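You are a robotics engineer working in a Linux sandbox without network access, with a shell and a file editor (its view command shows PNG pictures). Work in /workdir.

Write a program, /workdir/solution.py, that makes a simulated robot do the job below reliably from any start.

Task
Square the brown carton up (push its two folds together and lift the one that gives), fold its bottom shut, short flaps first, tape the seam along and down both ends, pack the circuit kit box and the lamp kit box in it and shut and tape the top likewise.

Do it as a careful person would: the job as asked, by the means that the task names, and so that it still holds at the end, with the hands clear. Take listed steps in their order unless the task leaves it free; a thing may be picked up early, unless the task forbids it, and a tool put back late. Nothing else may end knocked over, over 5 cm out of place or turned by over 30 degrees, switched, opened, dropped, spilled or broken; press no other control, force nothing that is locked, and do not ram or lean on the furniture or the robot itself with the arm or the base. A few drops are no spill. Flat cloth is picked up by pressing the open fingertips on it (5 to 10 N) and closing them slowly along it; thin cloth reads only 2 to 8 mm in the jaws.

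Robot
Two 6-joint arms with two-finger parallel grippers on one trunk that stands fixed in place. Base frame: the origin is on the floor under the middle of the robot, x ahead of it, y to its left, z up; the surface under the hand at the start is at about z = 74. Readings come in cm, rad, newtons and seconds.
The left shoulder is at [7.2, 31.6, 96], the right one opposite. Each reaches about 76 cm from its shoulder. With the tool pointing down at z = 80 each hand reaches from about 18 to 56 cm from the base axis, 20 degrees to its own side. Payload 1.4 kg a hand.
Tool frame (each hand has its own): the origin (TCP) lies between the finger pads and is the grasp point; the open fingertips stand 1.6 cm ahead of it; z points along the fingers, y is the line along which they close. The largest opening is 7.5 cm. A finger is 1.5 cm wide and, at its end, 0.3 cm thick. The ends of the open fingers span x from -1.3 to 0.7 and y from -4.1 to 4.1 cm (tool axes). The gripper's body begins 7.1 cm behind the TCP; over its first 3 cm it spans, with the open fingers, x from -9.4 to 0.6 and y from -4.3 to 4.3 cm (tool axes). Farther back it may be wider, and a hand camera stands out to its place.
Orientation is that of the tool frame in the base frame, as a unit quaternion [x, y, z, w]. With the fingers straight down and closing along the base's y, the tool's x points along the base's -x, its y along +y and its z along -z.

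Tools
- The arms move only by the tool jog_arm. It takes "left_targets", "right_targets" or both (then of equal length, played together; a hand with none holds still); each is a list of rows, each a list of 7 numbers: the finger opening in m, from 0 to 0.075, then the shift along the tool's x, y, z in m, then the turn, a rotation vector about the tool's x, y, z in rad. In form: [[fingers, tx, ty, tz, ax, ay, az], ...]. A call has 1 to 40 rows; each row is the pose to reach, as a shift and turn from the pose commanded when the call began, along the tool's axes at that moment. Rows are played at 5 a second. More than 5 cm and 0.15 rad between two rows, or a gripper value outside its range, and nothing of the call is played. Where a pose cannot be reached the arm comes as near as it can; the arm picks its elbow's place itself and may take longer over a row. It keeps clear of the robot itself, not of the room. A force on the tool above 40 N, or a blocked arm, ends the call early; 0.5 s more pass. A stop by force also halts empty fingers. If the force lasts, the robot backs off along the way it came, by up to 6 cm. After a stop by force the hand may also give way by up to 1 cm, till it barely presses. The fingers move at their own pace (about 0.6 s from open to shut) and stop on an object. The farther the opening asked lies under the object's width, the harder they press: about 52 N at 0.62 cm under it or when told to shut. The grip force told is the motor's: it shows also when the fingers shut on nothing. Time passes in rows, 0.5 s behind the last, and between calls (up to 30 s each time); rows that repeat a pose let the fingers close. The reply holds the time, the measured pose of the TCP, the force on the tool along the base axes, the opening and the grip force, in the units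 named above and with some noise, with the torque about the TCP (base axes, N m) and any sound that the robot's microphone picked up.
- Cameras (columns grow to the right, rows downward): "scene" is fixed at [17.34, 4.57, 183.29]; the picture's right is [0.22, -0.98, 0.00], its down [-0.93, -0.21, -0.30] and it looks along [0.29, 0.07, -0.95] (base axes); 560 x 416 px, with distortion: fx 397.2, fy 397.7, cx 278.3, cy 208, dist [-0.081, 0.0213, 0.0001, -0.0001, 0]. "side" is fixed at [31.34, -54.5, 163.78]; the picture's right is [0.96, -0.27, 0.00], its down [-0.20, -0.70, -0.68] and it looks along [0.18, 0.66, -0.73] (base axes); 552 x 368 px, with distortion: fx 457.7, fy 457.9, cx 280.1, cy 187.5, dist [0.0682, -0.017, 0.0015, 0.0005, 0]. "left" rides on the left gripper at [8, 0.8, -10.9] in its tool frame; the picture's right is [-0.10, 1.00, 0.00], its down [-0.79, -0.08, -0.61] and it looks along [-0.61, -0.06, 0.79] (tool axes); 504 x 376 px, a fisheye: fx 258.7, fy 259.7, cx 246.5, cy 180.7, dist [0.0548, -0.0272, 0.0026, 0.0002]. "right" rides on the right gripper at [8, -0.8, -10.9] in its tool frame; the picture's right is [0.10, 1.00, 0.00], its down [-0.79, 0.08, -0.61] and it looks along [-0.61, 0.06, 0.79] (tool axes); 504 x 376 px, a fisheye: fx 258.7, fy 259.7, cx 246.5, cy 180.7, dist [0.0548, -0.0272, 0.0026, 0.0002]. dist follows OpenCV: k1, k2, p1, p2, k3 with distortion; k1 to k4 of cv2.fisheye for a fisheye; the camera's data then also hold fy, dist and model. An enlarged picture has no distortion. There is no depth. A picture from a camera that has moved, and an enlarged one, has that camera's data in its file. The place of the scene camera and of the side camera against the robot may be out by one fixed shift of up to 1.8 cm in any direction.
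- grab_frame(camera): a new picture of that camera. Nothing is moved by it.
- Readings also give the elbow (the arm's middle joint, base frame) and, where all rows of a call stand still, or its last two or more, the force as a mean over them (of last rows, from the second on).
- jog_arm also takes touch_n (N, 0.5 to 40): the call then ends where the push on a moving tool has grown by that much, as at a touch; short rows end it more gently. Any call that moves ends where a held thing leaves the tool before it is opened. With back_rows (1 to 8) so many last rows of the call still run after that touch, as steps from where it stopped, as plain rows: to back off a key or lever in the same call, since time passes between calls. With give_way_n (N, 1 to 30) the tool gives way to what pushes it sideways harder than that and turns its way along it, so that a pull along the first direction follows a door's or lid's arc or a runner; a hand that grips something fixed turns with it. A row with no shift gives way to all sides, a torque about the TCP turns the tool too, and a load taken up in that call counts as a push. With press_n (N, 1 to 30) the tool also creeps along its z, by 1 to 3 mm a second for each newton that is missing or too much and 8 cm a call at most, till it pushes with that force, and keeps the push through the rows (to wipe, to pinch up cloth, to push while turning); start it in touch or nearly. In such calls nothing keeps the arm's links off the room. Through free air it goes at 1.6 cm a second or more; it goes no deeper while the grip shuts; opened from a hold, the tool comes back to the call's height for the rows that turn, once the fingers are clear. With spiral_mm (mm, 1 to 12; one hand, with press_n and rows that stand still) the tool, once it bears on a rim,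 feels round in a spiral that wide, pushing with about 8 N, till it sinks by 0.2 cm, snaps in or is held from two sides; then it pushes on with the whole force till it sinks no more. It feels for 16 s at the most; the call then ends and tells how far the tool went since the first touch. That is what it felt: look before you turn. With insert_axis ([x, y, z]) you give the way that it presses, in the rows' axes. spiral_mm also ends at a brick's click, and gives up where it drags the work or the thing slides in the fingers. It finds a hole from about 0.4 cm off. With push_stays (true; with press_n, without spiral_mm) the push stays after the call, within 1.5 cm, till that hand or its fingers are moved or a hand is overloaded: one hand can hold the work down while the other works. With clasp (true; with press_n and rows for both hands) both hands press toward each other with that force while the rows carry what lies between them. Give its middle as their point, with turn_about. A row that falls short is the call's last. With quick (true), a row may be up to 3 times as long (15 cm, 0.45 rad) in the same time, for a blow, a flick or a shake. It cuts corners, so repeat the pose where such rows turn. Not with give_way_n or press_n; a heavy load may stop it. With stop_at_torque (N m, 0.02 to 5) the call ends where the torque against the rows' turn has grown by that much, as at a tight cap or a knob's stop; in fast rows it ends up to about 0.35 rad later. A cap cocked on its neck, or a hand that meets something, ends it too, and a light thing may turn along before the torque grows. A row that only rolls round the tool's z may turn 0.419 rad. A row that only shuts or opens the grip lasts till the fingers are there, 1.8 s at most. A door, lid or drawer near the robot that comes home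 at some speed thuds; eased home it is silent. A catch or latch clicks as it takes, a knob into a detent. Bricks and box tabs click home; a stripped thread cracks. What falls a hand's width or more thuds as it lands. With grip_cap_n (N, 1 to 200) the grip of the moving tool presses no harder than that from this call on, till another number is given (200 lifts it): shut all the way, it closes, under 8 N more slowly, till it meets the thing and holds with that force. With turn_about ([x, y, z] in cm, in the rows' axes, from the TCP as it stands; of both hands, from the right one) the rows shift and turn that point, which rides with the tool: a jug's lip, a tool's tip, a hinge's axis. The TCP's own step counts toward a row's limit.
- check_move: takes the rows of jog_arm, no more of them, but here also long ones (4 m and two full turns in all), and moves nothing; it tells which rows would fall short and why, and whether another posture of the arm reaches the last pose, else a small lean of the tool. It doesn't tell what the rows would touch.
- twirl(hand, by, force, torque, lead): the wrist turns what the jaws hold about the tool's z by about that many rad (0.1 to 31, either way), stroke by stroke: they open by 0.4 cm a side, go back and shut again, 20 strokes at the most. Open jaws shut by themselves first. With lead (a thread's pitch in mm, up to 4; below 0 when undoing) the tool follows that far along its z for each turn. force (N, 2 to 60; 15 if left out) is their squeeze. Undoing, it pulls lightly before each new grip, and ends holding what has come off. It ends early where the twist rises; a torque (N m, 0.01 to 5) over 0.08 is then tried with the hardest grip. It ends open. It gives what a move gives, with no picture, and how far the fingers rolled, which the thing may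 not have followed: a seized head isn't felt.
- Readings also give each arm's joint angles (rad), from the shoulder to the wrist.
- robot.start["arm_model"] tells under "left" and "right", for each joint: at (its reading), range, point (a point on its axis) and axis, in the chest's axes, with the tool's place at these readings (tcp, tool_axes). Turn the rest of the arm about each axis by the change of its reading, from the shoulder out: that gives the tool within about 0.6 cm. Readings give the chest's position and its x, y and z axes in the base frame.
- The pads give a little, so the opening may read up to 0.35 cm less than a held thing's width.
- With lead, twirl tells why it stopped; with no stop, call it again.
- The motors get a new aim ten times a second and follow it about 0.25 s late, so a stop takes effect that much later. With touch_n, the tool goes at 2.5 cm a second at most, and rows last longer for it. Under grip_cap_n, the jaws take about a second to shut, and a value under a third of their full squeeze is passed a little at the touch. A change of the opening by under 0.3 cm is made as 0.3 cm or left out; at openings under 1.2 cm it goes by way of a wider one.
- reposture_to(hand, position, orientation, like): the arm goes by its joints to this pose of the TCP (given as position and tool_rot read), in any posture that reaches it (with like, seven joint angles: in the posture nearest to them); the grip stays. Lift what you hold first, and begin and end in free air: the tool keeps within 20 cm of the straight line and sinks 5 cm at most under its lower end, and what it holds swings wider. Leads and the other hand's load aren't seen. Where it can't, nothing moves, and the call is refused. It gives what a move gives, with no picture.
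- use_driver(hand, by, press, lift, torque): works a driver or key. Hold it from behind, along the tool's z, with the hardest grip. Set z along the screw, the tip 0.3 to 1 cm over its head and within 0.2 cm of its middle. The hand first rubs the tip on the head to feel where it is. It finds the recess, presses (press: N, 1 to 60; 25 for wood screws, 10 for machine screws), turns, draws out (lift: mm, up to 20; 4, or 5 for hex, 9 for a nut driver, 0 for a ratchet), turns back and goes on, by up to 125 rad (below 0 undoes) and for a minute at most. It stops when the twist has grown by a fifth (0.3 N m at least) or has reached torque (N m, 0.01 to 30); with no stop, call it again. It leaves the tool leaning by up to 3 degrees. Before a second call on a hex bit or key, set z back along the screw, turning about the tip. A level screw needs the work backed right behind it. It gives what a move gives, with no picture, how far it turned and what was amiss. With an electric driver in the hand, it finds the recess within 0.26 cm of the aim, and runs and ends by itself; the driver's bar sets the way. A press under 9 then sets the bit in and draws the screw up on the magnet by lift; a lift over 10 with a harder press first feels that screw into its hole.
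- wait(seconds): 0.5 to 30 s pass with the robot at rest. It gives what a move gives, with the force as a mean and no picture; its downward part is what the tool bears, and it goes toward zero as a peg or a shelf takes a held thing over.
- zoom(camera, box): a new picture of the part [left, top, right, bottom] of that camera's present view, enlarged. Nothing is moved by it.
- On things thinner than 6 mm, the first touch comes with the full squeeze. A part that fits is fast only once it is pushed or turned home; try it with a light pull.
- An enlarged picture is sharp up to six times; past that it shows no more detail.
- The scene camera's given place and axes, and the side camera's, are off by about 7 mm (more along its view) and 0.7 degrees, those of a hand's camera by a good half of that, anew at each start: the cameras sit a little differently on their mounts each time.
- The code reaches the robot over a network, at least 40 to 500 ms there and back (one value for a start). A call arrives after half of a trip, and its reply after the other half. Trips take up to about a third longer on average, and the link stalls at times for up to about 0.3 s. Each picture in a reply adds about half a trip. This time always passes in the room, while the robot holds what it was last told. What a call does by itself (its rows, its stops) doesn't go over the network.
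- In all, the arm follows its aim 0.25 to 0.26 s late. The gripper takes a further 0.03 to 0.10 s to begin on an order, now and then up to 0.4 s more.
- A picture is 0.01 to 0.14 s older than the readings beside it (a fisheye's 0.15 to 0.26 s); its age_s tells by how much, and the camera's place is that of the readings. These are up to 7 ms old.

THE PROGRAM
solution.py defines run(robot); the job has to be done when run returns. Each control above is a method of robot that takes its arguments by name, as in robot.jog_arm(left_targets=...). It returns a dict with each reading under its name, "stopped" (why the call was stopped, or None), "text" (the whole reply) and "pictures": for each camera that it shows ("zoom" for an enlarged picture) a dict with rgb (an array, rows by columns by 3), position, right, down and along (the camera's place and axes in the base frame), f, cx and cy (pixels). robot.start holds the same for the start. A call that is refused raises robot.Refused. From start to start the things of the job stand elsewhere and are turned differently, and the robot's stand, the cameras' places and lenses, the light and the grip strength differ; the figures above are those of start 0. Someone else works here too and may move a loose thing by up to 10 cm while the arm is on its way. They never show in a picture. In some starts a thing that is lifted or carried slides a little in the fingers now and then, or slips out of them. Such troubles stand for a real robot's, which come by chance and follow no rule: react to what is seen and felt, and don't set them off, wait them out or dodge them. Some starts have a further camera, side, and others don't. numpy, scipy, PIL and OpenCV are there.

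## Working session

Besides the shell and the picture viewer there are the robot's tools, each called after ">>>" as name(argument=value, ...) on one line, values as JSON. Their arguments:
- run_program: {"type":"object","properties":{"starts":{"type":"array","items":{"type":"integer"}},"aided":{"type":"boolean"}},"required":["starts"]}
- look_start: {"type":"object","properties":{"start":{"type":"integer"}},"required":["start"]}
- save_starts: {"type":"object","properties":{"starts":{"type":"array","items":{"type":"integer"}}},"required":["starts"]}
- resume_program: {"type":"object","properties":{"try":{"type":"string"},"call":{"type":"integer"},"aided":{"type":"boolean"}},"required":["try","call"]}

Start 0 reads:
t: 0.0
left_position: [19.22, 52.25, 96.72]
left_tool_rot: [-0.004, 1.0, 0.003, -0.001]
left_force: [-0.7, 1.3, 0.2]
left_ft_torque: [0.03, 0.0, -0.01]
left_finger_gap: 7.49
left_gripper_force: 0.1
left_joint angles: [-0.897, 0.044, 0.0, 1.833, 1.262, 1.576, -0.888]
left_elbow: [8.0, 32.51, 122.39]
right_position: [30.27, -38.15, 96.76]
right_tool_rot: [0.005, 1.0, -0.003, -0.006]
right_force: [1.0, -0.9, 0.3]
right_ft_torque: [-0.02, -0.01, 0.01]
right_finger_gap: 7.49
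right_gripper_force: 0.1
right_joint angles: [-0.274, 0.11, 0.0, 1.761, 1.281, 1.58, -0.264]
right_elbow: [10.7, -31.3, 122.2]
chest position: [-0.0, -0.01, 96.0]
chest axes: [[1.0, 0.0, 0.0], [0.0, 1.0, 0.0], [0.0, 0.0, 1.0]]
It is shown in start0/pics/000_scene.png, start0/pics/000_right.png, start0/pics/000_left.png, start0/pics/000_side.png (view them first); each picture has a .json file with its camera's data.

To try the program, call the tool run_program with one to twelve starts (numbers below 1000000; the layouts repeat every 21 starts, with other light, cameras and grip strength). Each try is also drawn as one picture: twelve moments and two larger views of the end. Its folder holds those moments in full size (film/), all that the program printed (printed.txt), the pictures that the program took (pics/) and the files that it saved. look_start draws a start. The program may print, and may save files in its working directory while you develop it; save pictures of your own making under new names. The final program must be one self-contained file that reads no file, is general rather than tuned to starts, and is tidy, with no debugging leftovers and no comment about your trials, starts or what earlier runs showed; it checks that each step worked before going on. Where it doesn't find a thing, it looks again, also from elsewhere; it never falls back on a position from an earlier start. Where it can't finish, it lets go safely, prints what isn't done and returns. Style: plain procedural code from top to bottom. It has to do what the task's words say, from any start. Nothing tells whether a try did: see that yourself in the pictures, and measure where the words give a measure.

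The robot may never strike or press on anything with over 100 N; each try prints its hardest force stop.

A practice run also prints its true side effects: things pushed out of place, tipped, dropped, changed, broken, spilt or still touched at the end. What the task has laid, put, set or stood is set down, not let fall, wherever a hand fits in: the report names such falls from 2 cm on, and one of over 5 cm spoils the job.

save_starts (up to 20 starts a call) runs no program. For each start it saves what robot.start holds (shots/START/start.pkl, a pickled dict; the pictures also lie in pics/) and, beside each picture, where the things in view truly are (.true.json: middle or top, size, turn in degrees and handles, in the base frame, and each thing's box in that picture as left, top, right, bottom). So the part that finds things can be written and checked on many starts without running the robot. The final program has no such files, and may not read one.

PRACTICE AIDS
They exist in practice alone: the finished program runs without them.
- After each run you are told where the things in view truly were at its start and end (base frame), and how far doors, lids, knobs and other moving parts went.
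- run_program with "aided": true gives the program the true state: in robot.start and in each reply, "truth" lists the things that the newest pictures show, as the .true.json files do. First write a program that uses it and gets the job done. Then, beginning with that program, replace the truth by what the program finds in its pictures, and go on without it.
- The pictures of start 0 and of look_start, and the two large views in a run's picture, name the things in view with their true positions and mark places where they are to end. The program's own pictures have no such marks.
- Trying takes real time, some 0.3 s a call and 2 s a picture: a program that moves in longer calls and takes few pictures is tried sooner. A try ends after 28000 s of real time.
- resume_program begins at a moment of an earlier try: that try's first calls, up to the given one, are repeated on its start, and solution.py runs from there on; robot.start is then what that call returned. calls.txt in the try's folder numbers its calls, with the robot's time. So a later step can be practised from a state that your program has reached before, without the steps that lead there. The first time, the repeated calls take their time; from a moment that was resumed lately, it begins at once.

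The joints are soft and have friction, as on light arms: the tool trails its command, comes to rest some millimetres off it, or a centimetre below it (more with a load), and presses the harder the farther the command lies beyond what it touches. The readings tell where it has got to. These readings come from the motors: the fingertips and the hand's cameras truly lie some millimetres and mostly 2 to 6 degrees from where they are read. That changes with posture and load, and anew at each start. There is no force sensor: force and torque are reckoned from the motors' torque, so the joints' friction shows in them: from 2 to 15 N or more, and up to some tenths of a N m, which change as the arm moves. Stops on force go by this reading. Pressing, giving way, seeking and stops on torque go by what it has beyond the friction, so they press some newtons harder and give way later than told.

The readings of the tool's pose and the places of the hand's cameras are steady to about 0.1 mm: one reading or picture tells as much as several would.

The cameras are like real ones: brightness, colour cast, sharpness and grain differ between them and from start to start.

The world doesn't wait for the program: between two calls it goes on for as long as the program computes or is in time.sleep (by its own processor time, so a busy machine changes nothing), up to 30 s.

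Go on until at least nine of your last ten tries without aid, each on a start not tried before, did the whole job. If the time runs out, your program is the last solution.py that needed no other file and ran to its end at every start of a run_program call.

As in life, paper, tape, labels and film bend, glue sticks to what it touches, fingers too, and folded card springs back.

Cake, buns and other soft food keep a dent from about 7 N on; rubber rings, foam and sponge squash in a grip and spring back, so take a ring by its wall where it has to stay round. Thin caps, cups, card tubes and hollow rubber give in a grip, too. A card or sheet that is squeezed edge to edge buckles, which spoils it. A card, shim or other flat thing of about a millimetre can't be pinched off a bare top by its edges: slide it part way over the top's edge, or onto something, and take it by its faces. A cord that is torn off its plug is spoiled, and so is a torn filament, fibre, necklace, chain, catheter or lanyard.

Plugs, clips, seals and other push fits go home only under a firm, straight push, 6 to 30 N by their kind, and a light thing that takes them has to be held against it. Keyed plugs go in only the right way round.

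```bash
cd /workdir; ls -laR . | head -50; cat start0/pics/*.json; nproc; free -g; python3 -V
```

```text
.:
total 16
drwxr-xr-x  4 agent agent 4096 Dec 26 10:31 .
drwxr-xr-x 22 root  root  4096 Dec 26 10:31 ..
drwxr-xr-x  2 agent agent 4096 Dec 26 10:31 pics
drwxr-xr-x  3 agent agent 4096 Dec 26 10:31 start0

./pics:
total 8
drwxr-xr-x 2 agent agent 4096 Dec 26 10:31 .
drwxr-xr-x 4 agent agent 4096 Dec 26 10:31 ..

./start0:
total 12
drwxr-xr-x 3 agent agent 4096 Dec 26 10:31 .
drwxr-xr-x 4 agent agent 4096 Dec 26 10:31 ..
drwxr-xr-x 2 agent agent 4096 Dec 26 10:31 pics

./start0/pics:
total 1100
drwxr-xr-x 2 agent agent   4096 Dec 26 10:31 .
drwxr-xr-x 3 agent agent   4096 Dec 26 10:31 ..
-rw-r--r-- 1 agent agent    273 Jan  1  1970 000_left.json
-rw-r--r-- 1 agent agent 244933 Jan  1  1970 000_left.png
-rw-r--r-- 1 agent agent    273 Jan  1  1970 000_right.json
-rw-r--r-- 1 agent agent 276780 Jan  1  1970 000_right.png
-rw-r--r-- 1 agent agent    273 Jan  1  1970 000_scene.json
-rw-r--r-- 1 agent agent 276485 Jan  1  1970 000_scene.png
-rw-r--r-- 1 agent agent    273 Jan  1  1970 000_side.json
-rw-r--r-- 1 agent agent 298255 Jan  1  1970 000_side.png
{"position": [11.18, 52.93, 107.64], "right": [0.0886, 0.9961, 0.0071], "down": [0.7888, -0.0745, 0.6101], "along": [0.6082, -0.0485, -0.7923], "f": 258.7, "cx": 246.5, "cy": 180.7, "fy": 259.7, "dist": [0.0548, -0.0272, 0.0026, 0.0002], "model": "fisheye", "age_s": 0.217}{"position": [22.37, -38.71, 107.86], "right": [-0.0863, 0.9962, -0.0038], "down": [0.7945, 0.0711, 0.6031], "along": [0.6011, 0.0489, -0.7977], "f": 258.7, "cx": 246.5, "cy": 180.7, "fy": 259.7, "dist": [0.0548, -0.0272, 0.0026, 0.0002], "model": "fisheye", "age_s": 0.23}{"position": [17.34, 4.57, 183.29], "right": [0.2206, -0.9754, 0.0], "down": [-0.9306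, -0.2105, -0.2996], "along": [0.2922, 0.0661, -0.9541], "f": 397.2, "cx": 278.3, "cy": 208.0, "fy": 397.7, "dist": [-0.081, 0.0213, 0.0001, -0.0001, 0], "model": "radial", "age_s": 0.046}{"position": [31.34, -54.5, 163.78], "right": [0.9632, -0.2689, 0.0], "down": [-0.1963, -0.7033, -0.6833], "along": [0.1837, 0.6581, -0.7302], "f": 457.7, "cx": 280.1, "cy": 187.5, "fy": 457.9, "dist": [0.0682, -0.017, 0.0015, 0.0005, 0], "model": "radial", "age_s": 0.038}2
               total        used        free      shared  buff/cache   available
Mem:               3           0           3           0           0           3
Swap:              0           0           0
Python 3.13.15
```

View /workdir/start0/pics/000_scene.png

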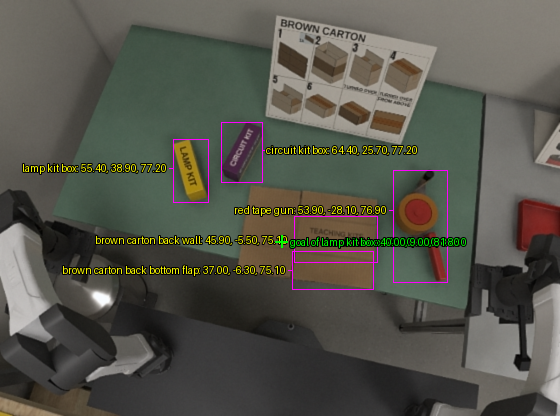

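View /workdir/start0/pics/000_side.png

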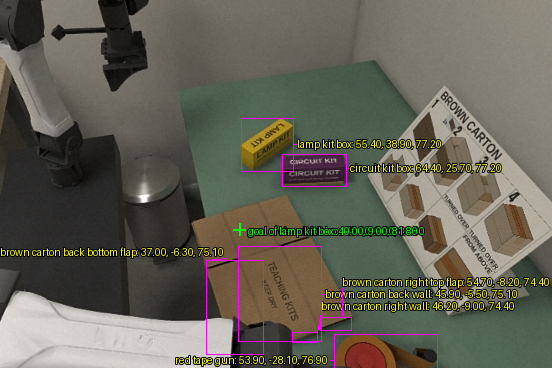

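View /workdir/start0/pics/000_left.png

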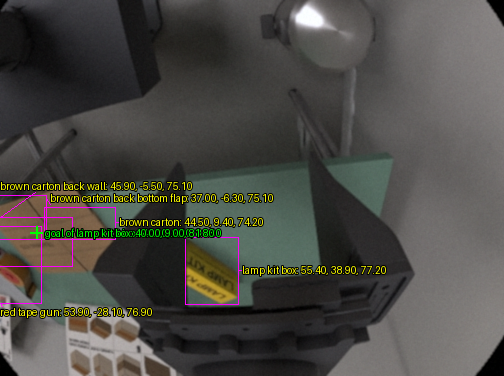

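View /workdir/start0/pics/000_right.png

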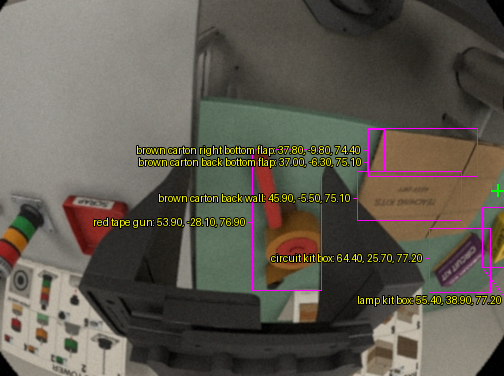

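>>> save_starts(starts=[0,1,2,3,4,5,6,7,8,9,10,11,12,13,14,15,16,17,18,19])

```text
shots/0: start.pkl, pics/000_scene.true.json, pics/000_right.true.json, pics/000_left.true.json, pics/000_side.true.json
shots/1: start.pkl, pics/000_scene.true.json, pics/000_right.true.json, pics/000_left.true.json, pics/000_side.true.json
shots/2: start.pkl, pics/000_scene.true.json, pics/000_right.true.json, pics/000_left.true.json, pics/000_side.true.json
shots/3: start.pkl, pics/000_scene.true.json, pics/000_right.true.json, pics/000_left.true.json, pics/000_side.true.json
shots/4: start.pkl, pics/000_scene.true.json, pics/000_right.true.json, pics/000_left.true.json, pics/000_side.true.json
shots/5: start.pkl, pics/000_scene.true.json, pics/000_right.true.json, pics/000_left.true.json, pics/000_side.true.json
shots/6: start.pkl, pics/000_scene.true.json, pics/000_right.true.json, pics/000_left.true.json, pics/000_side.true.json
shots/7: start.pkl, pics/000_scene.true.json, pics/000_right.true.json, pics/000_left.true.json, pics/000_side.true.json
shots/8: start.pkl, pics/000_scene.true.json, pics/000_right.true.json, pics/000_left.true.json, pics/000_side.true.json
shots/9: start.pkl, pics/000_scene.true.json, pics/000_right.true.json, pics/000_left.true.json, pics/000_side.true.json
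shots/10: start.pkl, pics/000_scene.true.json, pics/000_right.true.json, pics/000_left.true.json, pics/000_side.true.json
shots/11: start.pkl, pics/000_scene.true.json, pics/000_right.true.json, pics/000_left.true.json, pics/000_side.true.json
shots/12: start.pkl, pics/000_scene.true.json, pics/000_right.true.json, pics/000_left.true.json, pics/000_side.true.json
shots/13: start.pkl, pics/000_scene.true.json, pics/000_right.true.json, pics/000_left.true.json, pics/000_side.true.json
shots/14: start.pkl, pics/000_scene.true.json, pics/000_right.true.json, pics/000_left.true.json, pics/000_side.true.json
shots/15: start.pkl, pics/000_scene.true.json, pics/000_right.true.json, pics/000_left.true.json, pics/000_side.true.json
shots/16: start.pkl, pics/000_scene.true.json, pics/000_right.true.json, pics/000_left.true.json, pics/000_side.true.json
shots/17: start.pkl, pics/000_scene.true.json, pics/000_right.true.json, pics/000_left.true.json, pics/000_side.true.json
shots/18: start.pkl, pics/000_scene.true.json, pics/000_right.true.json, pics/000_left.true.json, pics/000_side.true.json
shots/19: start.pkl, pics/000_scene.true.json, pics/000_right.true.json, pics/000_left.true.json, pics/000_side.true.json
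```

>>> look_start(start=1)

```text
t: 0.0
left_position: [25.84, 46.67, 100.11]
left_tool_rot: [-0.005, 1.0, 0.002, 0.0]
left_force: [1.2, 0.5, 0.5]
left_ft_torque: [-0.01, -0.04, 0.0]
left_finger_gap: 7.5
left_gripper_force: 0.0
left_joint angles: [-0.602, 0.084, 0.0, 1.655, 1.401, 1.574, -0.592]
left_elbow: [9.5, 32.4, 122.31]
right_position: [26.36, -45.71, 96.84]
right_tool_rot: [0.004, 1.0, -0.002, -0.003]
right_force: [0.3, -0.7, 0.8]
right_ft_torque: [-0.01, 0.0, -0.05]
right_finger_gap: 7.5
right_gripper_force: 0.1
right_joint angles: [-0.562, 0.086, 0.0, 1.782, 1.278, 1.578, -0.555]
right_elbow: [9.6, -32.31, 122.3]
chest position: [0.01, -0.0, 96.03]
chest axes: [[1.0, 0.0, 0.0], [0.0, 1.0, 0.0], [0.0, 0.0, 1.0]]
pictures: runs/002_start1/pics/000_scene.png, runs/002_start1/pics/000_right.png, runs/002_start1/pics/000_left.png, runs/002_start1/pics/000_side.png
```

```bash
cd /workdir; python3 -c "
import json
for c in ['scene','side','left','right']:
    print(c); d=json.load(open(f'shots/0/pics/000_{c}.true.json'))
    print(json.dumps(d))
"; python3 -c "
import pickle
d=pickle.load(open('shots/0/start.pkl','rb'))
for k,v in d.items():
    if k=='pictures':
        for c,p in v.items(): print(c,{a:(b if a!='rgb' else b.shape) for a,b in p.items()})
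    else: print(k,v)
"; pip list 2>/dev/null
```

```text
scene
{"time_s": 0.0, "things": [{"name": "brown carton", "centre": [44.5, 9.4, 74.2], "size": [22.0, 10.1, 0.4], "yaw": -85.0, "tilt": 0, "foot_top_z": [74.0, 74.3]}, {"name": "circuit kit box", "centre": [64.4, 25.7, 77.2], "size": [16.0, 4.8, 6.5], "yaw": -12.0, "tilt": 0, "foot_top_z": [74.0, 80.5], "box": [221, 122, 262, 182]}, {"name": "brown carton inside", "top": [40.0, 9.0, 81.8], "size": [20.8, 13.8], "yaw": -85.0}, {"name": "lamp kit box", "centre": [55.4, 38.9, 77.2], "size": [16.0, 4.8, 6.5], "yaw": -149.0, "tilt": 0, "foot_top_z": [74.0, 80.5], "box": [173, 139, 208, 202]}, {"name": "red tape gun", "centre": [53.9, -28.1, 76.9], "size": [30.7, 12.5, 5.8], "yaw": 21.0, "tilt": 0, "foot_top_z": [74.0, 79.8], "handles": [[45.8, -33.0, 76.9]], "box": [393, 170, 447, 282]}, {"name": "brown carton right bottom flap", "centre": [37.8, -9.8, 74.4], "handles": [[34.6, -7.7, 74.4]], "moves": "turns", "axis": [-0.09, 0.99, -0.03], "pivot": [41.6, -9.4, 74.4], "now": -0.0, "shut_open": [90.0, 0.0]}, {"name": "brown carton back bottom flap", "centre": [37.0, -6.3, 75.1], "handles": [[34.4, -10.2, 75.1]], "moves": "turns", "axis": [0.09, -1.0, 0.0], "pivot": [40.8, -6.0, 75.1], "now": 0.0, "shut_open": [90.0, 0.0], "box": [292, 251, 373, 289]}, {"name": "brown carton right wall", "centre": [46.2, -9.0, 74.4], "moves": "turns", "axis": [-1.0, -0.09, 0.0], "pivot": [45.5, -1.5, 74.3], "now": 2.0, "shut_open": [90.0, 0.0]}, {"name": "brown carton back wall", "centre": [45.9, -5.5, 75.1], "moves": "turns", "axis": [-1.0, -0.09, 0.0], "pivot": [46.9, -16.5, 74.9], "now": 178.0, "shut_open": [90.0, 0.0], "box": [294, 216, 377, 262]}, {"name": "brown carton right top flap", "centre": [54.7, -8.2, 74.4], "handles": [[57.6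, -7.9, 74.4]], "moves": "turns", "axis": [0.09, -0.99, 0.03], "pivot": [50.9, -8.6, 74.4], "now": -0.0, "shut_open": [90.0, 0.0]}]}
side
{"time_s": 0.0, "things": [{"name": "brown carton", "centre": [44.5, 9.4, 74.2], "size": [22.0, 10.1, 0.4], "yaw": -85.0, "tilt": 0, "foot_top_z": [74.0, 74.3]}, {"name": "circuit kit box", "centre": [64.4, 25.7, 77.2], "size": [16.0, 4.8, 6.5], "yaw": -12.0, "tilt": 0, "foot_top_z": [74.0, 80.5], "box": [282, 154, 346, 186]}, {"name": "brown carton inside", "top": [40.0, 9.0, 81.8], "size": [20.8, 13.8], "yaw": -85.0}, {"name": "lamp kit box", "centre": [55.4, 38.9, 77.2], "size": [16.0, 4.8, 6.5], "yaw": -149.0, "tilt": 0, "foot_top_z": [74.0, 80.5], "box": [241, 118, 293, 171]}, {"name": "red tape gun", "centre": [53.9, -28.1, 76.9], "size": [30.7, 12.5, 5.8], "yaw": 21.0, "tilt": 0, "foot_top_z": [74.0, 79.8], "handles": [[45.8, -33.0, 76.9]], "box": [334, 334, 437, 378]}, {"name": "brown carton right bottom flap", "centre": [37.8, -9.8, 74.4], "handles": [[34.6, -7.7, 74.4]], "moves": "turns", "axis": [-0.09, 0.99, -0.03], "pivot": [41.6, -9.4, 74.4], "now": -0.0, "shut_open": [90.0, 0.0]}, {"name": "brown carton back bottom flap", "centre": [37.0, -6.3, 75.1], "handles": [[34.4, -10.2, 75.1]], "moves": "turns", "axis": [0.09, -1.0, 0.0], "pivot": [40.8, -6.0, 75.1], "now": 0.0, "shut_open": [90.0, 0.0], "box": [206, 260, 263, 354]}, {"name": "brown carton right wall", "centre": [46.2, -9.0, 74.4], "moves": "turns", "axis": [-1.0, -0.09, 0.0], "pivot": [45.5, -1.5, 74.3], "now": 2.0, "shut_open": [90.0, 0.0], "box": [292, 332, 317, 342]}, {"name": "brown carton back wall", "centre": [45.9, -5.5, 75.1], "moves": "turns", "axis": [-1.0, -0.09, 0.0], "pivot": [46.9, -16.5, 74.9], "now": 178.0, "shut_open": [90.0, 0.0], "box": [238, 246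, 321, 341]}, {"name": "brown carton right top flap", "centre": [54.7, -8.2, 74.4], "handles": [[57.6, -7.9, 74.4]], "moves": "turns", "axis": [0.09, -0.99, 0.03], "pivot": [50.9, -8.6, 74.4], "now": -0.0, "shut_open": [90.0, 0.0], "box": [320, 317, 351, 330]}]}
left
{"time_s": 0.0, "things": [{"name": "brown carton", "centre": [44.5, 9.4, 74.2], "size": [22.0, 10.1, 0.4], "yaw": -85.0, "tilt": 0, "foot_top_z": [74.0, 74.3], "box": [44, 207, 115, 239]}, {"name": "circuit kit box", "centre": [64.4, 25.7, 77.2], "size": [16.0, 4.8, 6.5], "yaw": -12.0, "tilt": 0, "foot_top_z": [74.0, 80.5]}, {"name": "brown carton inside", "top": [40.0, 9.0, 81.8], "size": [20.8, 13.8], "yaw": -85.0}, {"name": "lamp kit box", "centre": [55.4, 38.9, 77.2], "size": [16.0, 4.8, 6.5], "yaw": -149.0, "tilt": 0, "foot_top_z": [74.0, 80.5], "box": [185, 237, 238, 304]}, {"name": "red tape gun", "centre": [53.9, -28.1, 76.9], "size": [30.7, 12.5, 5.8], "yaw": 21.0, "tilt": 0, "foot_top_z": [74.0, 79.8], "handles": [[45.8, -33.0, 76.9]], "box": [-36, 226, 41, 303]}, {"name": "brown carton right bottom flap", "centre": [37.8, -9.8, 74.4], "handles": [[34.6, -7.7, 74.4]], "moves": "turns", "axis": [-0.09, 0.99, -0.03], "pivot": [41.6, -9.4, 74.4], "now": -0.0, "shut_open": [90.0, 0.0]}, {"name": "brown carton back bottom flap", "centre": [37.0, -6.3, 75.1], "handles": [[34.4, -10.2, 75.1]], "moves": "turns", "axis": [0.09, -1.0, 0.0], "pivot": [40.8, -6.0, 75.1], "now": 0.0, "shut_open": [90.0, 0.0], "box": [-16, 195, 46, 239]}, {"name": "brown carton right wall", "centre": [46.2, -9.0, 74.4], "moves": "turns", "axis": [-1.0, -0.09, 0.0], "pivot": [45.5, -1.5, 74.3], "now": 2.0, "shut_open": [90.0, 0.0]}, {"name": "brown carton back wall", "centre": [45.9, -5.5, 75.1], "moves": "turns", "axis": [-1.0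, -0.09, 0.0], "pivot": [46.9, -16.5, 74.9], "now": 178.0, "shut_open": [90.0, 0.0], "box": [-1, 217, 72, 266]}, {"name": "brown carton right top flap", "centre": [54.7, -8.2, 74.4], "handles": [[57.6, -7.9, 74.4]], "moves": "turns", "axis": [0.09, -0.99, 0.03], "pivot": [50.9, -8.6, 74.4], "now": -0.0, "shut_open": [90.0, 0.0]}]}
right
{"time_s": 0.0, "things": [{"name": "brown carton", "centre": [44.5, 9.4, 74.2], "size": [22.0, 10.1, 0.4], "yaw": -85.0, "tilt": 0, "foot_top_z": [74.0, 74.3]}, {"name": "circuit kit box", "centre": [64.4, 25.7, 77.2], "size": [16.0, 4.8, 6.5], "yaw": -12.0, "tilt": 0, "foot_top_z": [74.0, 80.5], "box": [429, 228, 490, 292]}, {"name": "brown carton inside", "top": [40.0, 9.0, 81.8], "size": [20.8, 13.8], "yaw": -85.0}, {"name": "lamp kit box", "centre": [55.4, 38.9, 77.2], "size": [16.0, 4.8, 6.5], "yaw": -149.0, "tilt": 0, "foot_top_z": [74.0, 80.5], "box": [482, 207, 522, 267]}, {"name": "red tape gun", "centre": [53.9, -28.1, 76.9], "size": [30.7, 12.5, 5.8], "yaw": 21.0, "tilt": 0, "foot_top_z": [74.0, 79.8], "handles": [[45.8, -33.0, 76.9]], "box": [252, 149, 321, 290]}, {"name": "brown carton right bottom flap", "centre": [37.8, -9.8, 74.4], "handles": [[34.6, -7.7, 74.4]], "moves": "turns", "axis": [-0.09, 0.99, -0.03], "pivot": [41.6, -9.4, 74.4], "now": -0.0, "shut_open": [90.0, 0.0], "box": [367, 129, 384, 171]}, {"name": "brown carton back bottom flap", "centre": [37.0, -6.3, 75.1], "handles": [[34.4, -10.2, 75.1]], "moves": "turns", "axis": [0.09, -1.0, 0.0], "pivot": [40.8, -6.0, 75.1], "now": 0.0, "shut_open": [90.0, 0.0], "box": [368, 128, 477, 176]}, {"name": "brown carton right wall", "centre": [46.2, -9.0, 74.4], "moves": "turns", "axis": [-1.0, -0.09, 0.0], "pivot": [45.5, -1.5, 74.3], "now": 2.0, "shut_open": [90.0, 0.0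]}, {"name": "brown carton back wall", "centre": [45.9, -5.5, 75.1], "moves": "turns", "axis": [-1.0, -0.09, 0.0], "pivot": [46.9, -16.5, 74.9], "now": 178.0, "shut_open": [90.0, 0.0], "box": [357, 171, 461, 220]}, {"name": "brown carton right top flap", "centre": [54.7, -8.2, 74.4], "handles": [[57.6, -7.9, 74.4]], "moves": "turns", "axis": [0.09, -0.99, 0.03], "pivot": [50.9, -8.6, 74.4], "now": -0.0, "shut_open": [90.0, 0.0]}]}
stopped None
text t: 0.0
left_position: [19.22, 52.25, 96.72]
left_tool_rot: [-0.004, 1.0, 0.003, -0.001]
left_force: [-0.7, 1.3, 0.2]
left_ft_torque: [0.03, 0.0, -0.01]
left_finger_gap: 7.49
left_gripper_force: 0.1
left_joint angles: [-0.897, 0.044, 0.0, 1.833, 1.262, 1.576, -0.888]
left_elbow: [8.0, 32.51, 122.39]
right_position: [30.27, -38.15, 96.76]
right_tool_rot: [0.005, 1.0, -0.003, -0.006]
right_force: [1.0, -0.9, 0.3]
right_ft_torque: [-0.02, -0.01, 0.01]
right_finger_gap: 7.49
right_gripper_force: 0.1
right_joint angles: [-0.274, 0.11, 0.0, 1.761, 1.281, 1.58, -0.264]
right_elbow: [10.7, -31.3, 122.2]
chest position: [-0.0, -0.01, 96.0]
chest axes: [[1.0, 0.0, 0.0], [0.0, 1.0, 0.0], [0.0, 0.0, 1.0]]
t 0.0
left_position [19.22, 52.25, 96.72]
left_tool_rot [-0.004, 1.0, 0.003, -0.001]
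left_force [-0.7, 1.3, 0.2]
left_ft_torque [0.03, 0.0, -0.01]
left_finger_gap 7.49
left_gripper_force 0.1
left_joint angles [-0.897, 0.044, 0.0, 1.833, 1.262, 1.576, -0.888]
left_elbow [8.0, 32.51, 122.39]
right_position [30.27, -38.15, 96.76]
right_tool_rot [0.005, 1.0, -0.003, -0.006]
right_force [1.0, -0.9, 0.3]
right_ft_torque [-0.02, -0.01, 0.01]
right_finger_gap 7.49
right_gripper_force 0.1
right_joint angles [-0.274, 0.11, 0.0, 1.761, 1.281, 1.58, -0.264]
right_elbow [10.7, -31.3, 122.2]
chest position [-0.0, -0.01, 96.0]
chest axes [[1.0, 0.0, 0.0], [0.0, 1.0, 0.0], [0.0, 0.0, 1.0]]
scene {'position': array([ 17.34,   4.57, 183.29]), 'right': array([ 0.2206, -0.9754,  0.    ]), 'down': array([-0.9306, -0.2105, -0.2996]), 'along': array([ 0.2922,  0.0661, -0.9541]), 'f': 397.2, 'cx': 278.3, 'cy': 208.0, 'fy': 397.7, 'dist': array([-0.081 ,  0.0213,  0.0001, -0.0001,  0.    ]), 'model': 'radial', 'age_s': 0.046, 'rgb': (416, 560, 3)}
right {'position': array([ 22.37, -38.71, 107.86]), 'right': array([-0.0863,  0.9962, -0.0038]), 'down': array([0.7945, 0.0711, 0.6031]), 'along': array([ 0.6011,  0.0489, -0.7977]), 'f': 258.7, 'cx': 246.5, 'cy': 180.7, 'fy': 259.7, 'dist': array([ 0.0548, -0.0272,  0.0026,  0.0002]), 'model': 'fisheye', 'age_s': 0.23, 'rgb': (376, 504, 3)}
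left {'position': array([ 11.18,  52.93, 107.64]), 'right': array([0.0886, 0.9961, 0.0071]), 'down': array([ 0.7888, -0.0745,  0.6101]), 'along': array([ 0.6082, -0.0485, -0.7923]), 'f': 258.7, 'cx': 246.5, 'cy': 180.7, 'fy': 259.7, 'dist': array([ 0.0548, -0.0272,  0.0026,  0.0002]), 'model': 'fisheye', 'age_s': 0.217, 'rgb': (376, 504, 3)}
side {'position': array([ 31.34, -54.5 , 163.78]), 'right': array([ 0.9632, -0.2689,  0.    ]), 'down': array([-0.1963, -0.7033, -0.6833]), 'along': array([ 0.1837,  0.6581, -0.7302]), 'f': 457.7, 'cx': 280.1, 'cy': 187.5, 'fy': 457.9, 'dist': array([ 0.0682, -0.017 ,  0.0015,  0.0005,  0.    ]), 'model': 'radial', 'age_s': 0.038, 'rgb': (368, 552, 3)}
arm_model {'left': {'at': [-0.8978, 0.04346, 0.0, 1.8326, 1.26222, 1.5769, -0.88837], 'range': [[-2.58309, 3.01942], [-1.53589, 2.05949], [0.0, 0.0], [0.03491, 3.05433], [-1.53589, 1.53589], [0.03491, 3.10669], [-2.05949, 2.05949]], 'point': [[6.0, 30.0, -4.09], [7.25, 31.56, 0.0], [7.25, 31.56, 0.0], [7.96, 32.46, 26.38], [23.65, 52.14, 24.73], [26.13, 55.25, 17.35], [23.66, 52.18, 13.8]], 'axis': [[0.0, 0.0, -1.0], [-0.782, 0.6233, 0.0], [0.0, 0.0, 0.0], [-0.782, 0.6233, 0.0], [-0.782, 0.6233, 0.0], [0.6233, 0.7819, 0.0033], [0.0027, -0.0063, 1.0]], 'slides': [False, False, False, False, False, False, False], 'tcp': [19.22, 52.23, 0.72], 'tool_axes': [[-1.0, -0.0093, 0.0026], [-0.0093, 0.9999, 0.0064], [-0.0027, 0.0063, -1.0]]}, 'right': {'at': [-0.27402, 0.10978, 0.0, 1.76121, 1.28037, 1.57917, -0.2632], 'range': [[-2.58309, 3.01942], [-1.53589, 2.05949], [0.0, 0.0], [0.03491, 3.05433], [-1.53589, 1.53589], [0.03491, 3.10669], [-2.05949, 2.05949]], 'point': [[6.0, -30.0, -4.09], [7.93, -30.54, 0.0], [7.93, -30.54, 0.0], [10.71, -31.32, 26.24], [34.95, -38.14, 24.73], [38.68, -39.19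, 17.29], [34.84, -38.14, 13.8]], 'axis': [[0.0, 0.0, 1.0], [0.2706, 0.9627, 0.0], [0.0, 0.0, 0.0], [0.2706, 0.9627, 0.0], [0.2706, 0.9627, 0.0], [-0.9626, 0.2706, 0.0098], [-0.0117, -0.0053, -0.9999]], 'slides': [False, False, False, False, False, False, False], 'tcp': [30.28, -38.16, 0.75], 'tool_axes': [[-0.9999, 0.0108, 0.0117], [0.0108, 0.9999, -0.0055], [-0.0117, -0.0053, -0.9999]]}}
```

View /workdir/runs/002_start1/pics/000_scene.png

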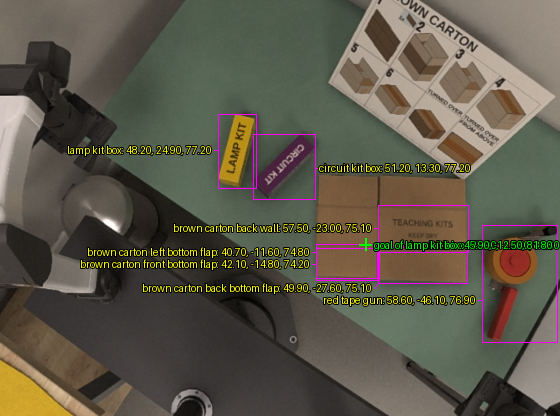

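```bash
cd /workdir; mkdir -p v; cat > sheet.py <<'E'
import pickle,json,numpy as np,cv2
from PIL import Image
ims=[]
for s in range(20):
    d=pickle.load(open(f'shots/{s}/start.pkl','rb'))
    im=np.array(d['pictures']['scene']['rgb']).copy()
    cv2.putText(im,str(s),(5,25),0,0.9,(255,255,0),2)
    ims.append(cv2.resize(im,(560,416)))
    t=json.load(open(f'shots/{s}/pics/000_scene.true.json'))
    out=[]
    for th in t['things']:
        if th['name'] in('brown carton','circuit kit box','lamp kit box','red tape gun'):
            out.append(f"{th['name'][:7]} {th['centre']} {th['size']} {th['yaw']}")
    print(s,list(d['pictures']),d['pictures']['scene']['position'],d['pictures']['scene']['rgb'].shape,d['pictures']['scene']['f'],d['left_position'],d['right_position'],d['chest position']);print('   ',' | '.join(out))
for k in range(2):
    sub=ims[k*10:k*10+10]+[np.zeros_like(ims[0])]*2
    Image.fromarray(np.vstack([np.hstack(sub[i*3:i*3+3]) for i in range(4)])).save(f'v/sheet{k}.png')
E
python3 sheet.py; pip list 2>/dev/null; python3 -c "import cv2,scipy,numpy;print(cv2.__version__,scipy.__version__,numpy.__version__)"; python3 -c "import matplotlib; print(matplotlib.__version__)"; python3 -c "import mujoco"; which gcc g++ cc
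```

```text
0 ['scene', 'right', 'left', 'side'] [ 17.34   4.57 183.29] (416, 560, 3) 397.2 [19.22, 52.25, 96.72] [30.27, -38.15, 96.76] [-0.0, -0.01, 96.0]
    brown c [44.5, 9.4, 74.2] [22.0, 10.1, 0.4] -85.0 | circuit [64.4, 25.7, 77.2] [16.0, 4.8, 6.5] -12.0 | lamp ki [55.4, 38.9, 77.2] [16.0, 4.8, 6.5] -149.0 | red tap [53.9, -28.1, 76.9] [30.7, 12.5, 5.8] 21.0
1 ['scene', 'right', 'left', 'side'] [ 30.46   0.73 185.01] (416, 560, 3) 449.9 [25.84, 46.67, 100.11] [26.36, -45.71, 96.84] [0.01, -0.0, 96.03]
    brown c [49.7, -10.2, 74.2] [22.0, 10.1, 0.4] -59.0 | circuit [51.2, 13.3, 77.2] [16.0, 4.8, 6.5] 169.0 | lamp ki [48.2, 24.9, 77.2] [16.0, 4.8, 6.5] 20.0 | red tap [58.6, -46.1, 76.9] [30.7, 12.5, 5.8] 10.0
2 ['scene', 'right', 'left', 'side'] [ 17.91   9.44 184.53] (416, 560, 3) 410.2 [18.62, 53.18, 96.91] [30.64, -37.58, 96.81] [-0.01, -0.01, 96.0]
    brown c [48.0, 4.7, 74.2] [22.0, 10.1, 0.4] -104.0 | circuit [49.1, 32.3, 77.2] [16.0, 4.8, 6.5] 18.0 | lamp ki [45.8, 46.6, 77.2] [16.0, 4.8, 6.5] -130.0 | red tap [54.0, -29.7, 76.9] [30.7, 12.5, 5.8] 16.0
3 ['scene', 'right', 'left', 'side'] [ 31.88   8.37 187.7 ] (416, 560, 3) 399.9 [18.84, 52.46, 100.49] [30.47, -37.75, 96.76] [-0.0, 0.02, 95.99]
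    circuit [49.5, 28.0, 77.2] [16.0, 4.8, 6.5] 2.0 | lamp ki [50.0, 35.8, 77.2] [16.0, 4.8, 6.5] 173.0 | red tap [50.4, -29.6, 76.9] [30.7, 12.5, 5.8] 10.0
4 ['scene', 'right', 'left', 'side'] [  8.5   12.27 216.73] (416, 560, 3) 511.3 [22.3, 49.75, 101.2] [28.75, -41.71, 96.61] [-0.0, 0.01, 96.02]
    circuit [52.8, 20.5, 77.2] [16.0, 4.8, 6.5] -151.0 | lamp ki [56.5, 34.1, 77.2] [16.0, 4.8, 6.5] 31.0 | red tap [49.3, -39.7, 76.9] [30.7, 12.5, 5.8] 13.0
5 ['scene', 'right', 'left', 'side'] [  1.84 -18.78 210.3 ] (416, 560, 3) 511.3 [22.11, 50.45, 96.78] [28.84, -41.36, 96.4] [0.02, 0.01, 96.01]
    circuit [50.2, 19.4, 77.2] [16.0, 4.8, 6.5] 28.0 | lamp ki [59.8, 35.2, 77.2] [16.0, 4.8, 6.5] 144.0 | red tap [54.3, -36.6, 76.9] [30.7, 12.5, 5.8] 35.0
6 ['scene', 'right', 'left', 'side'] [ 38.14  23.14 180.5 ] (416, 560, 3) 411.3 [17.58, 53.19, 102.39] [27.44, -0.53, 96.92] [-0.02, 0.0, 95.99]
    circuit [57.8, 31.5, 77.2] [16.0, 4.8, 6.5] -2.0 | lamp ki [50.6, 43.7, 77.2] [16.0, 4.8, 6.5] -52.0 | red tap [55.4, -24.6, 76.9] [30.7, 12.5, 5.8] 10.0
7 ['scene', 'right', 'left', 'side'] [ 30.87  37.6  178.1 ] (416, 560, 3) 366.0 [20.81, 51.3, 96.81] [27.15, -2.93, 96.94] [0.01, -0.0, 96.02]
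    brown c [52.0, 4.5, 74.2] [22.0, 10.1, 0.4] -90.0 | circuit [60.1, 20.4, 77.2] [16.0, 4.8, 6.5] -3.0 | lamp ki [52.5, 42.1, 77.2] [16.0, 4.8, 6.5] 51.0
8 ['scene', 'right', 'left', 'side'] [ 15.13  31.68 174.47] (416, 560, 3) 428.4 [16.42, 53.56, 96.87] [27.4, 0.77, 97.01] [-0.0, 0.0, 95.99]
    brown c [47.9, 15.3, 74.2] [22.0, 10.1, 0.4] -24.0 | circuit [43.7, 34.5, 77.2] [16.0, 4.8, 6.5] -5.0 | lamp ki [50.2, 45.1, 77.2] [16.0, 4.8, 6.5] -23.0 | red tap [53.6, -20.3, 76.9] [30.7, 12.5, 5.8] -6.0
9 ['scene', 'right', 'left', 'side'] [ 27.65  13.28 179.19] (416, 560, 3) 415.5 [30.98, 24.8, 96.84] [26.67, -6.72, 96.88] [0.01, 0.02, 96.0]
    brown c [42.0, -0.5, 74.2] [22.0, 10.1, 0.4] -90.0 | circuit [49.9, 18.2, 77.2] [16.0, 4.8, 6.5] 165.0 | lamp ki [42.0, 35.9, 77.2] [16.0, 4.8, 6.5] -128.0 | red tap [45.4, -39.6, 76.9] [30.7, 12.5, 5.8] 10.0
10 ['scene', 'right', 'left', 'side'] [ 31.4   28.66 178.39] (416, 560, 3) 384.8 [21.46, 50.92, 96.8] [26.79, -6.0, 96.88] [0.0, 0.01, 96.01]
    brown c [49.7, 2.6, 74.2] [22.0, 10.1, 0.4] -82.0 | circuit [64.0, 23.0, 77.2] [16.0, 4.8, 6.5] 174.0 | lamp ki [50.5, 36.1, 77.2] [16.0, 4.8, 6.5] 179.0
11 ['scene', 'right', 'left', 'side'] [ 27.2   25.74 182.79] (416, 560, 3) 370.2 [17.74, 53.06, 96.97] [30.86, -36.68, 96.85] [0.01, -0.01, 96.02]
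    circuit [38.2, 38.4, 77.2] [16.0, 4.8, 6.5] 106.0 | lamp ki [48.8, 43.9, 77.2] [16.0, 4.8, 6.5] 90.0 | red tap [47.9, -25.8, 76.9] [30.7, 12.5, 5.8] -13.0
12 ['scene', 'right', 'left', 'side'] [ 17.76  28.58 174.8 ] (416, 560, 3) 435.0 [27.72, 32.6, 96.86] [30.74, -37.05, 96.52] [-0.01, -0.0, 96.0]
    circuit [46.3, 26.7, 77.2] [16.0, 4.8, 6.5] 0.0 | lamp ki [38.3, 41.5, 77.2] [16.0, 4.8, 6.5] -58.0 | red tap [45.9, -27.6, 76.9] [30.7, 12.5, 5.8] 20.0
13 ['scene', 'right', 'left', 'side'] [ 33.     2.75 179.18] (416, 560, 3) 412.0 [30.37, 25.57, 102.39] [29.79, -39.55, 96.49] [0.0, 0.0, 96.01]
    circuit [49.5, 23.0, 77.2] [16.0, 4.8, 6.5] 2.0 | lamp ki [50.4, 36.1, 77.2] [16.0, 4.8, 6.5] 103.0 | red tap [50.4, -34.6, 76.9] [30.7, 12.5, 5.8] 10.0
14 ['scene', 'right', 'left', 'side'] [ 57.46  35.21 182.11] (416, 560, 3) 408.7 [27.85, 43.76, 96.89] [34.68, -19.35, 96.97] [0.01, -0.01, 96.0]
    brown c [53.0, -17.0, 74.2] [22.0, 10.1, 0.4] -114.0 | circuit [65.9, 0.2, 77.2] [16.0, 4.8, 6.5] -42.0 | lamp ki [78.3, 13.1, 77.2] [16.0, 4.8, 6.5] -180.0 | red tap [36.8, -47.4, 76.9] [30.7, 12.5, 5.8] -24.0
15 ['scene', 'right', 'left', 'side'] [ 37.92   7.28 182.38] (416, 560, 3) 439.8 [18.69, 52.53, 99.41] [27.27, -1.4, 97.05] [0.0, 0.0, 96.0]
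    brown c [48.8, 8.6, 74.2] [22.0, 10.1, 0.4] -94.0 | circuit [54.5, 28.0, 77.2] [16.0, 4.8, 6.5] 2.0 | lamp ki [48.9, 42.4, 77.2] [16.0, 4.8, 6.5] 40.0
16 ['scene', 'right', 'left', 'side'] [ 61.46   8.46 173.82] (416, 560, 3) 385.6 [26.75, 6.45, 96.86] [28.4, -17.61, 102.9] [-0.0, 0.01, 95.99]
    circuit [67.2, -8.7, 77.2] [16.0, 4.8, 6.5] -42.0 | lamp ki [73.8, 2.8, 77.2] [16.0, 4.8, 6.5] 123.0 | red tap [34.3, -50.8, 76.9] [30.7, 12.5, 5.8] -15.0
17 ['scene', 'right', 'left', 'side'] [ 47.48   7.38 179.74] (416, 560, 3) 332.0 [32.27, 22.92, 96.85] [27.99, -42.71, 96.61] [-0.0, 0.0, 96.01]
    circuit [51.2, 17.5, 77.2] [16.0, 4.8, 6.5] -10.0 | lamp ki [61.5, 29.9, 77.2] [16.0, 4.8, 6.5] 146.0 | red tap [55.3, -38.6, 76.9] [30.7, 12.5, 5.8] 15.0
18 ['scene', 'right', 'left', 'side'] [ 39.09  27.52 180.71] (416, 560, 3) 315.8 [15.87, 54.3, 96.72] [27.26, 1.43, 96.94] [0.0, -0.0, 96.0]
    circuit [41.7, 37.4, 77.2] [16.0, 4.8, 6.5] -15.0 | lamp ki [47.3, 52.9, 77.2] [16.0, 4.8, 6.5] -13.0 | red tap [53.3, -19.6, 76.9] [30.7, 12.5, 5.8] 31.0
19 ['scene', 'right', 'left', 'side'] [ 29.77 -29.71 179.52] (416, 560, 3) 468.0 [22.64, 49.81, 96.71] [28.5, -41.92, 96.58] [0.0, 0.01, 96.0]
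    brown c [49.9, -0.8, 74.2] [22.0, 10.1, 0.4] -91.0 | circuit [52.8, 17.5, 77.2] [16.0, 4.8, 6.5] -11.0 | lamp ki [46.7, 32.1, 77.2] [16.0, 4.8, 6.5] -36.0 | red tap [57.6, -34.8, 76.9] [30.7, 12.5, 5.8] 24.0
4.12.0 1.16.1 2.3.5Traceback (most recent call last):
  File "<string>", line 1, in <module>
    import matplotlib; print(matplotlib.__version__)
    ^^^^^^^^^^^^^^^^^
ModuleNotFoundError: No module named 'matplotlib'
which: no gcc in (/usr/local/sbin:/usr/local/bin:/usr/sbin:/usr/bin:/sbin:/bin)
which: no g++ in (/usr/local/sbin:/usr/local/bin:/usr/sbin:/usr/bin:/sbin:/bin)
which: no cc in (/usr/local/sbin:/usr/local/bin:/usr/sbin:/usr/bin:/sbin:/bin)
```

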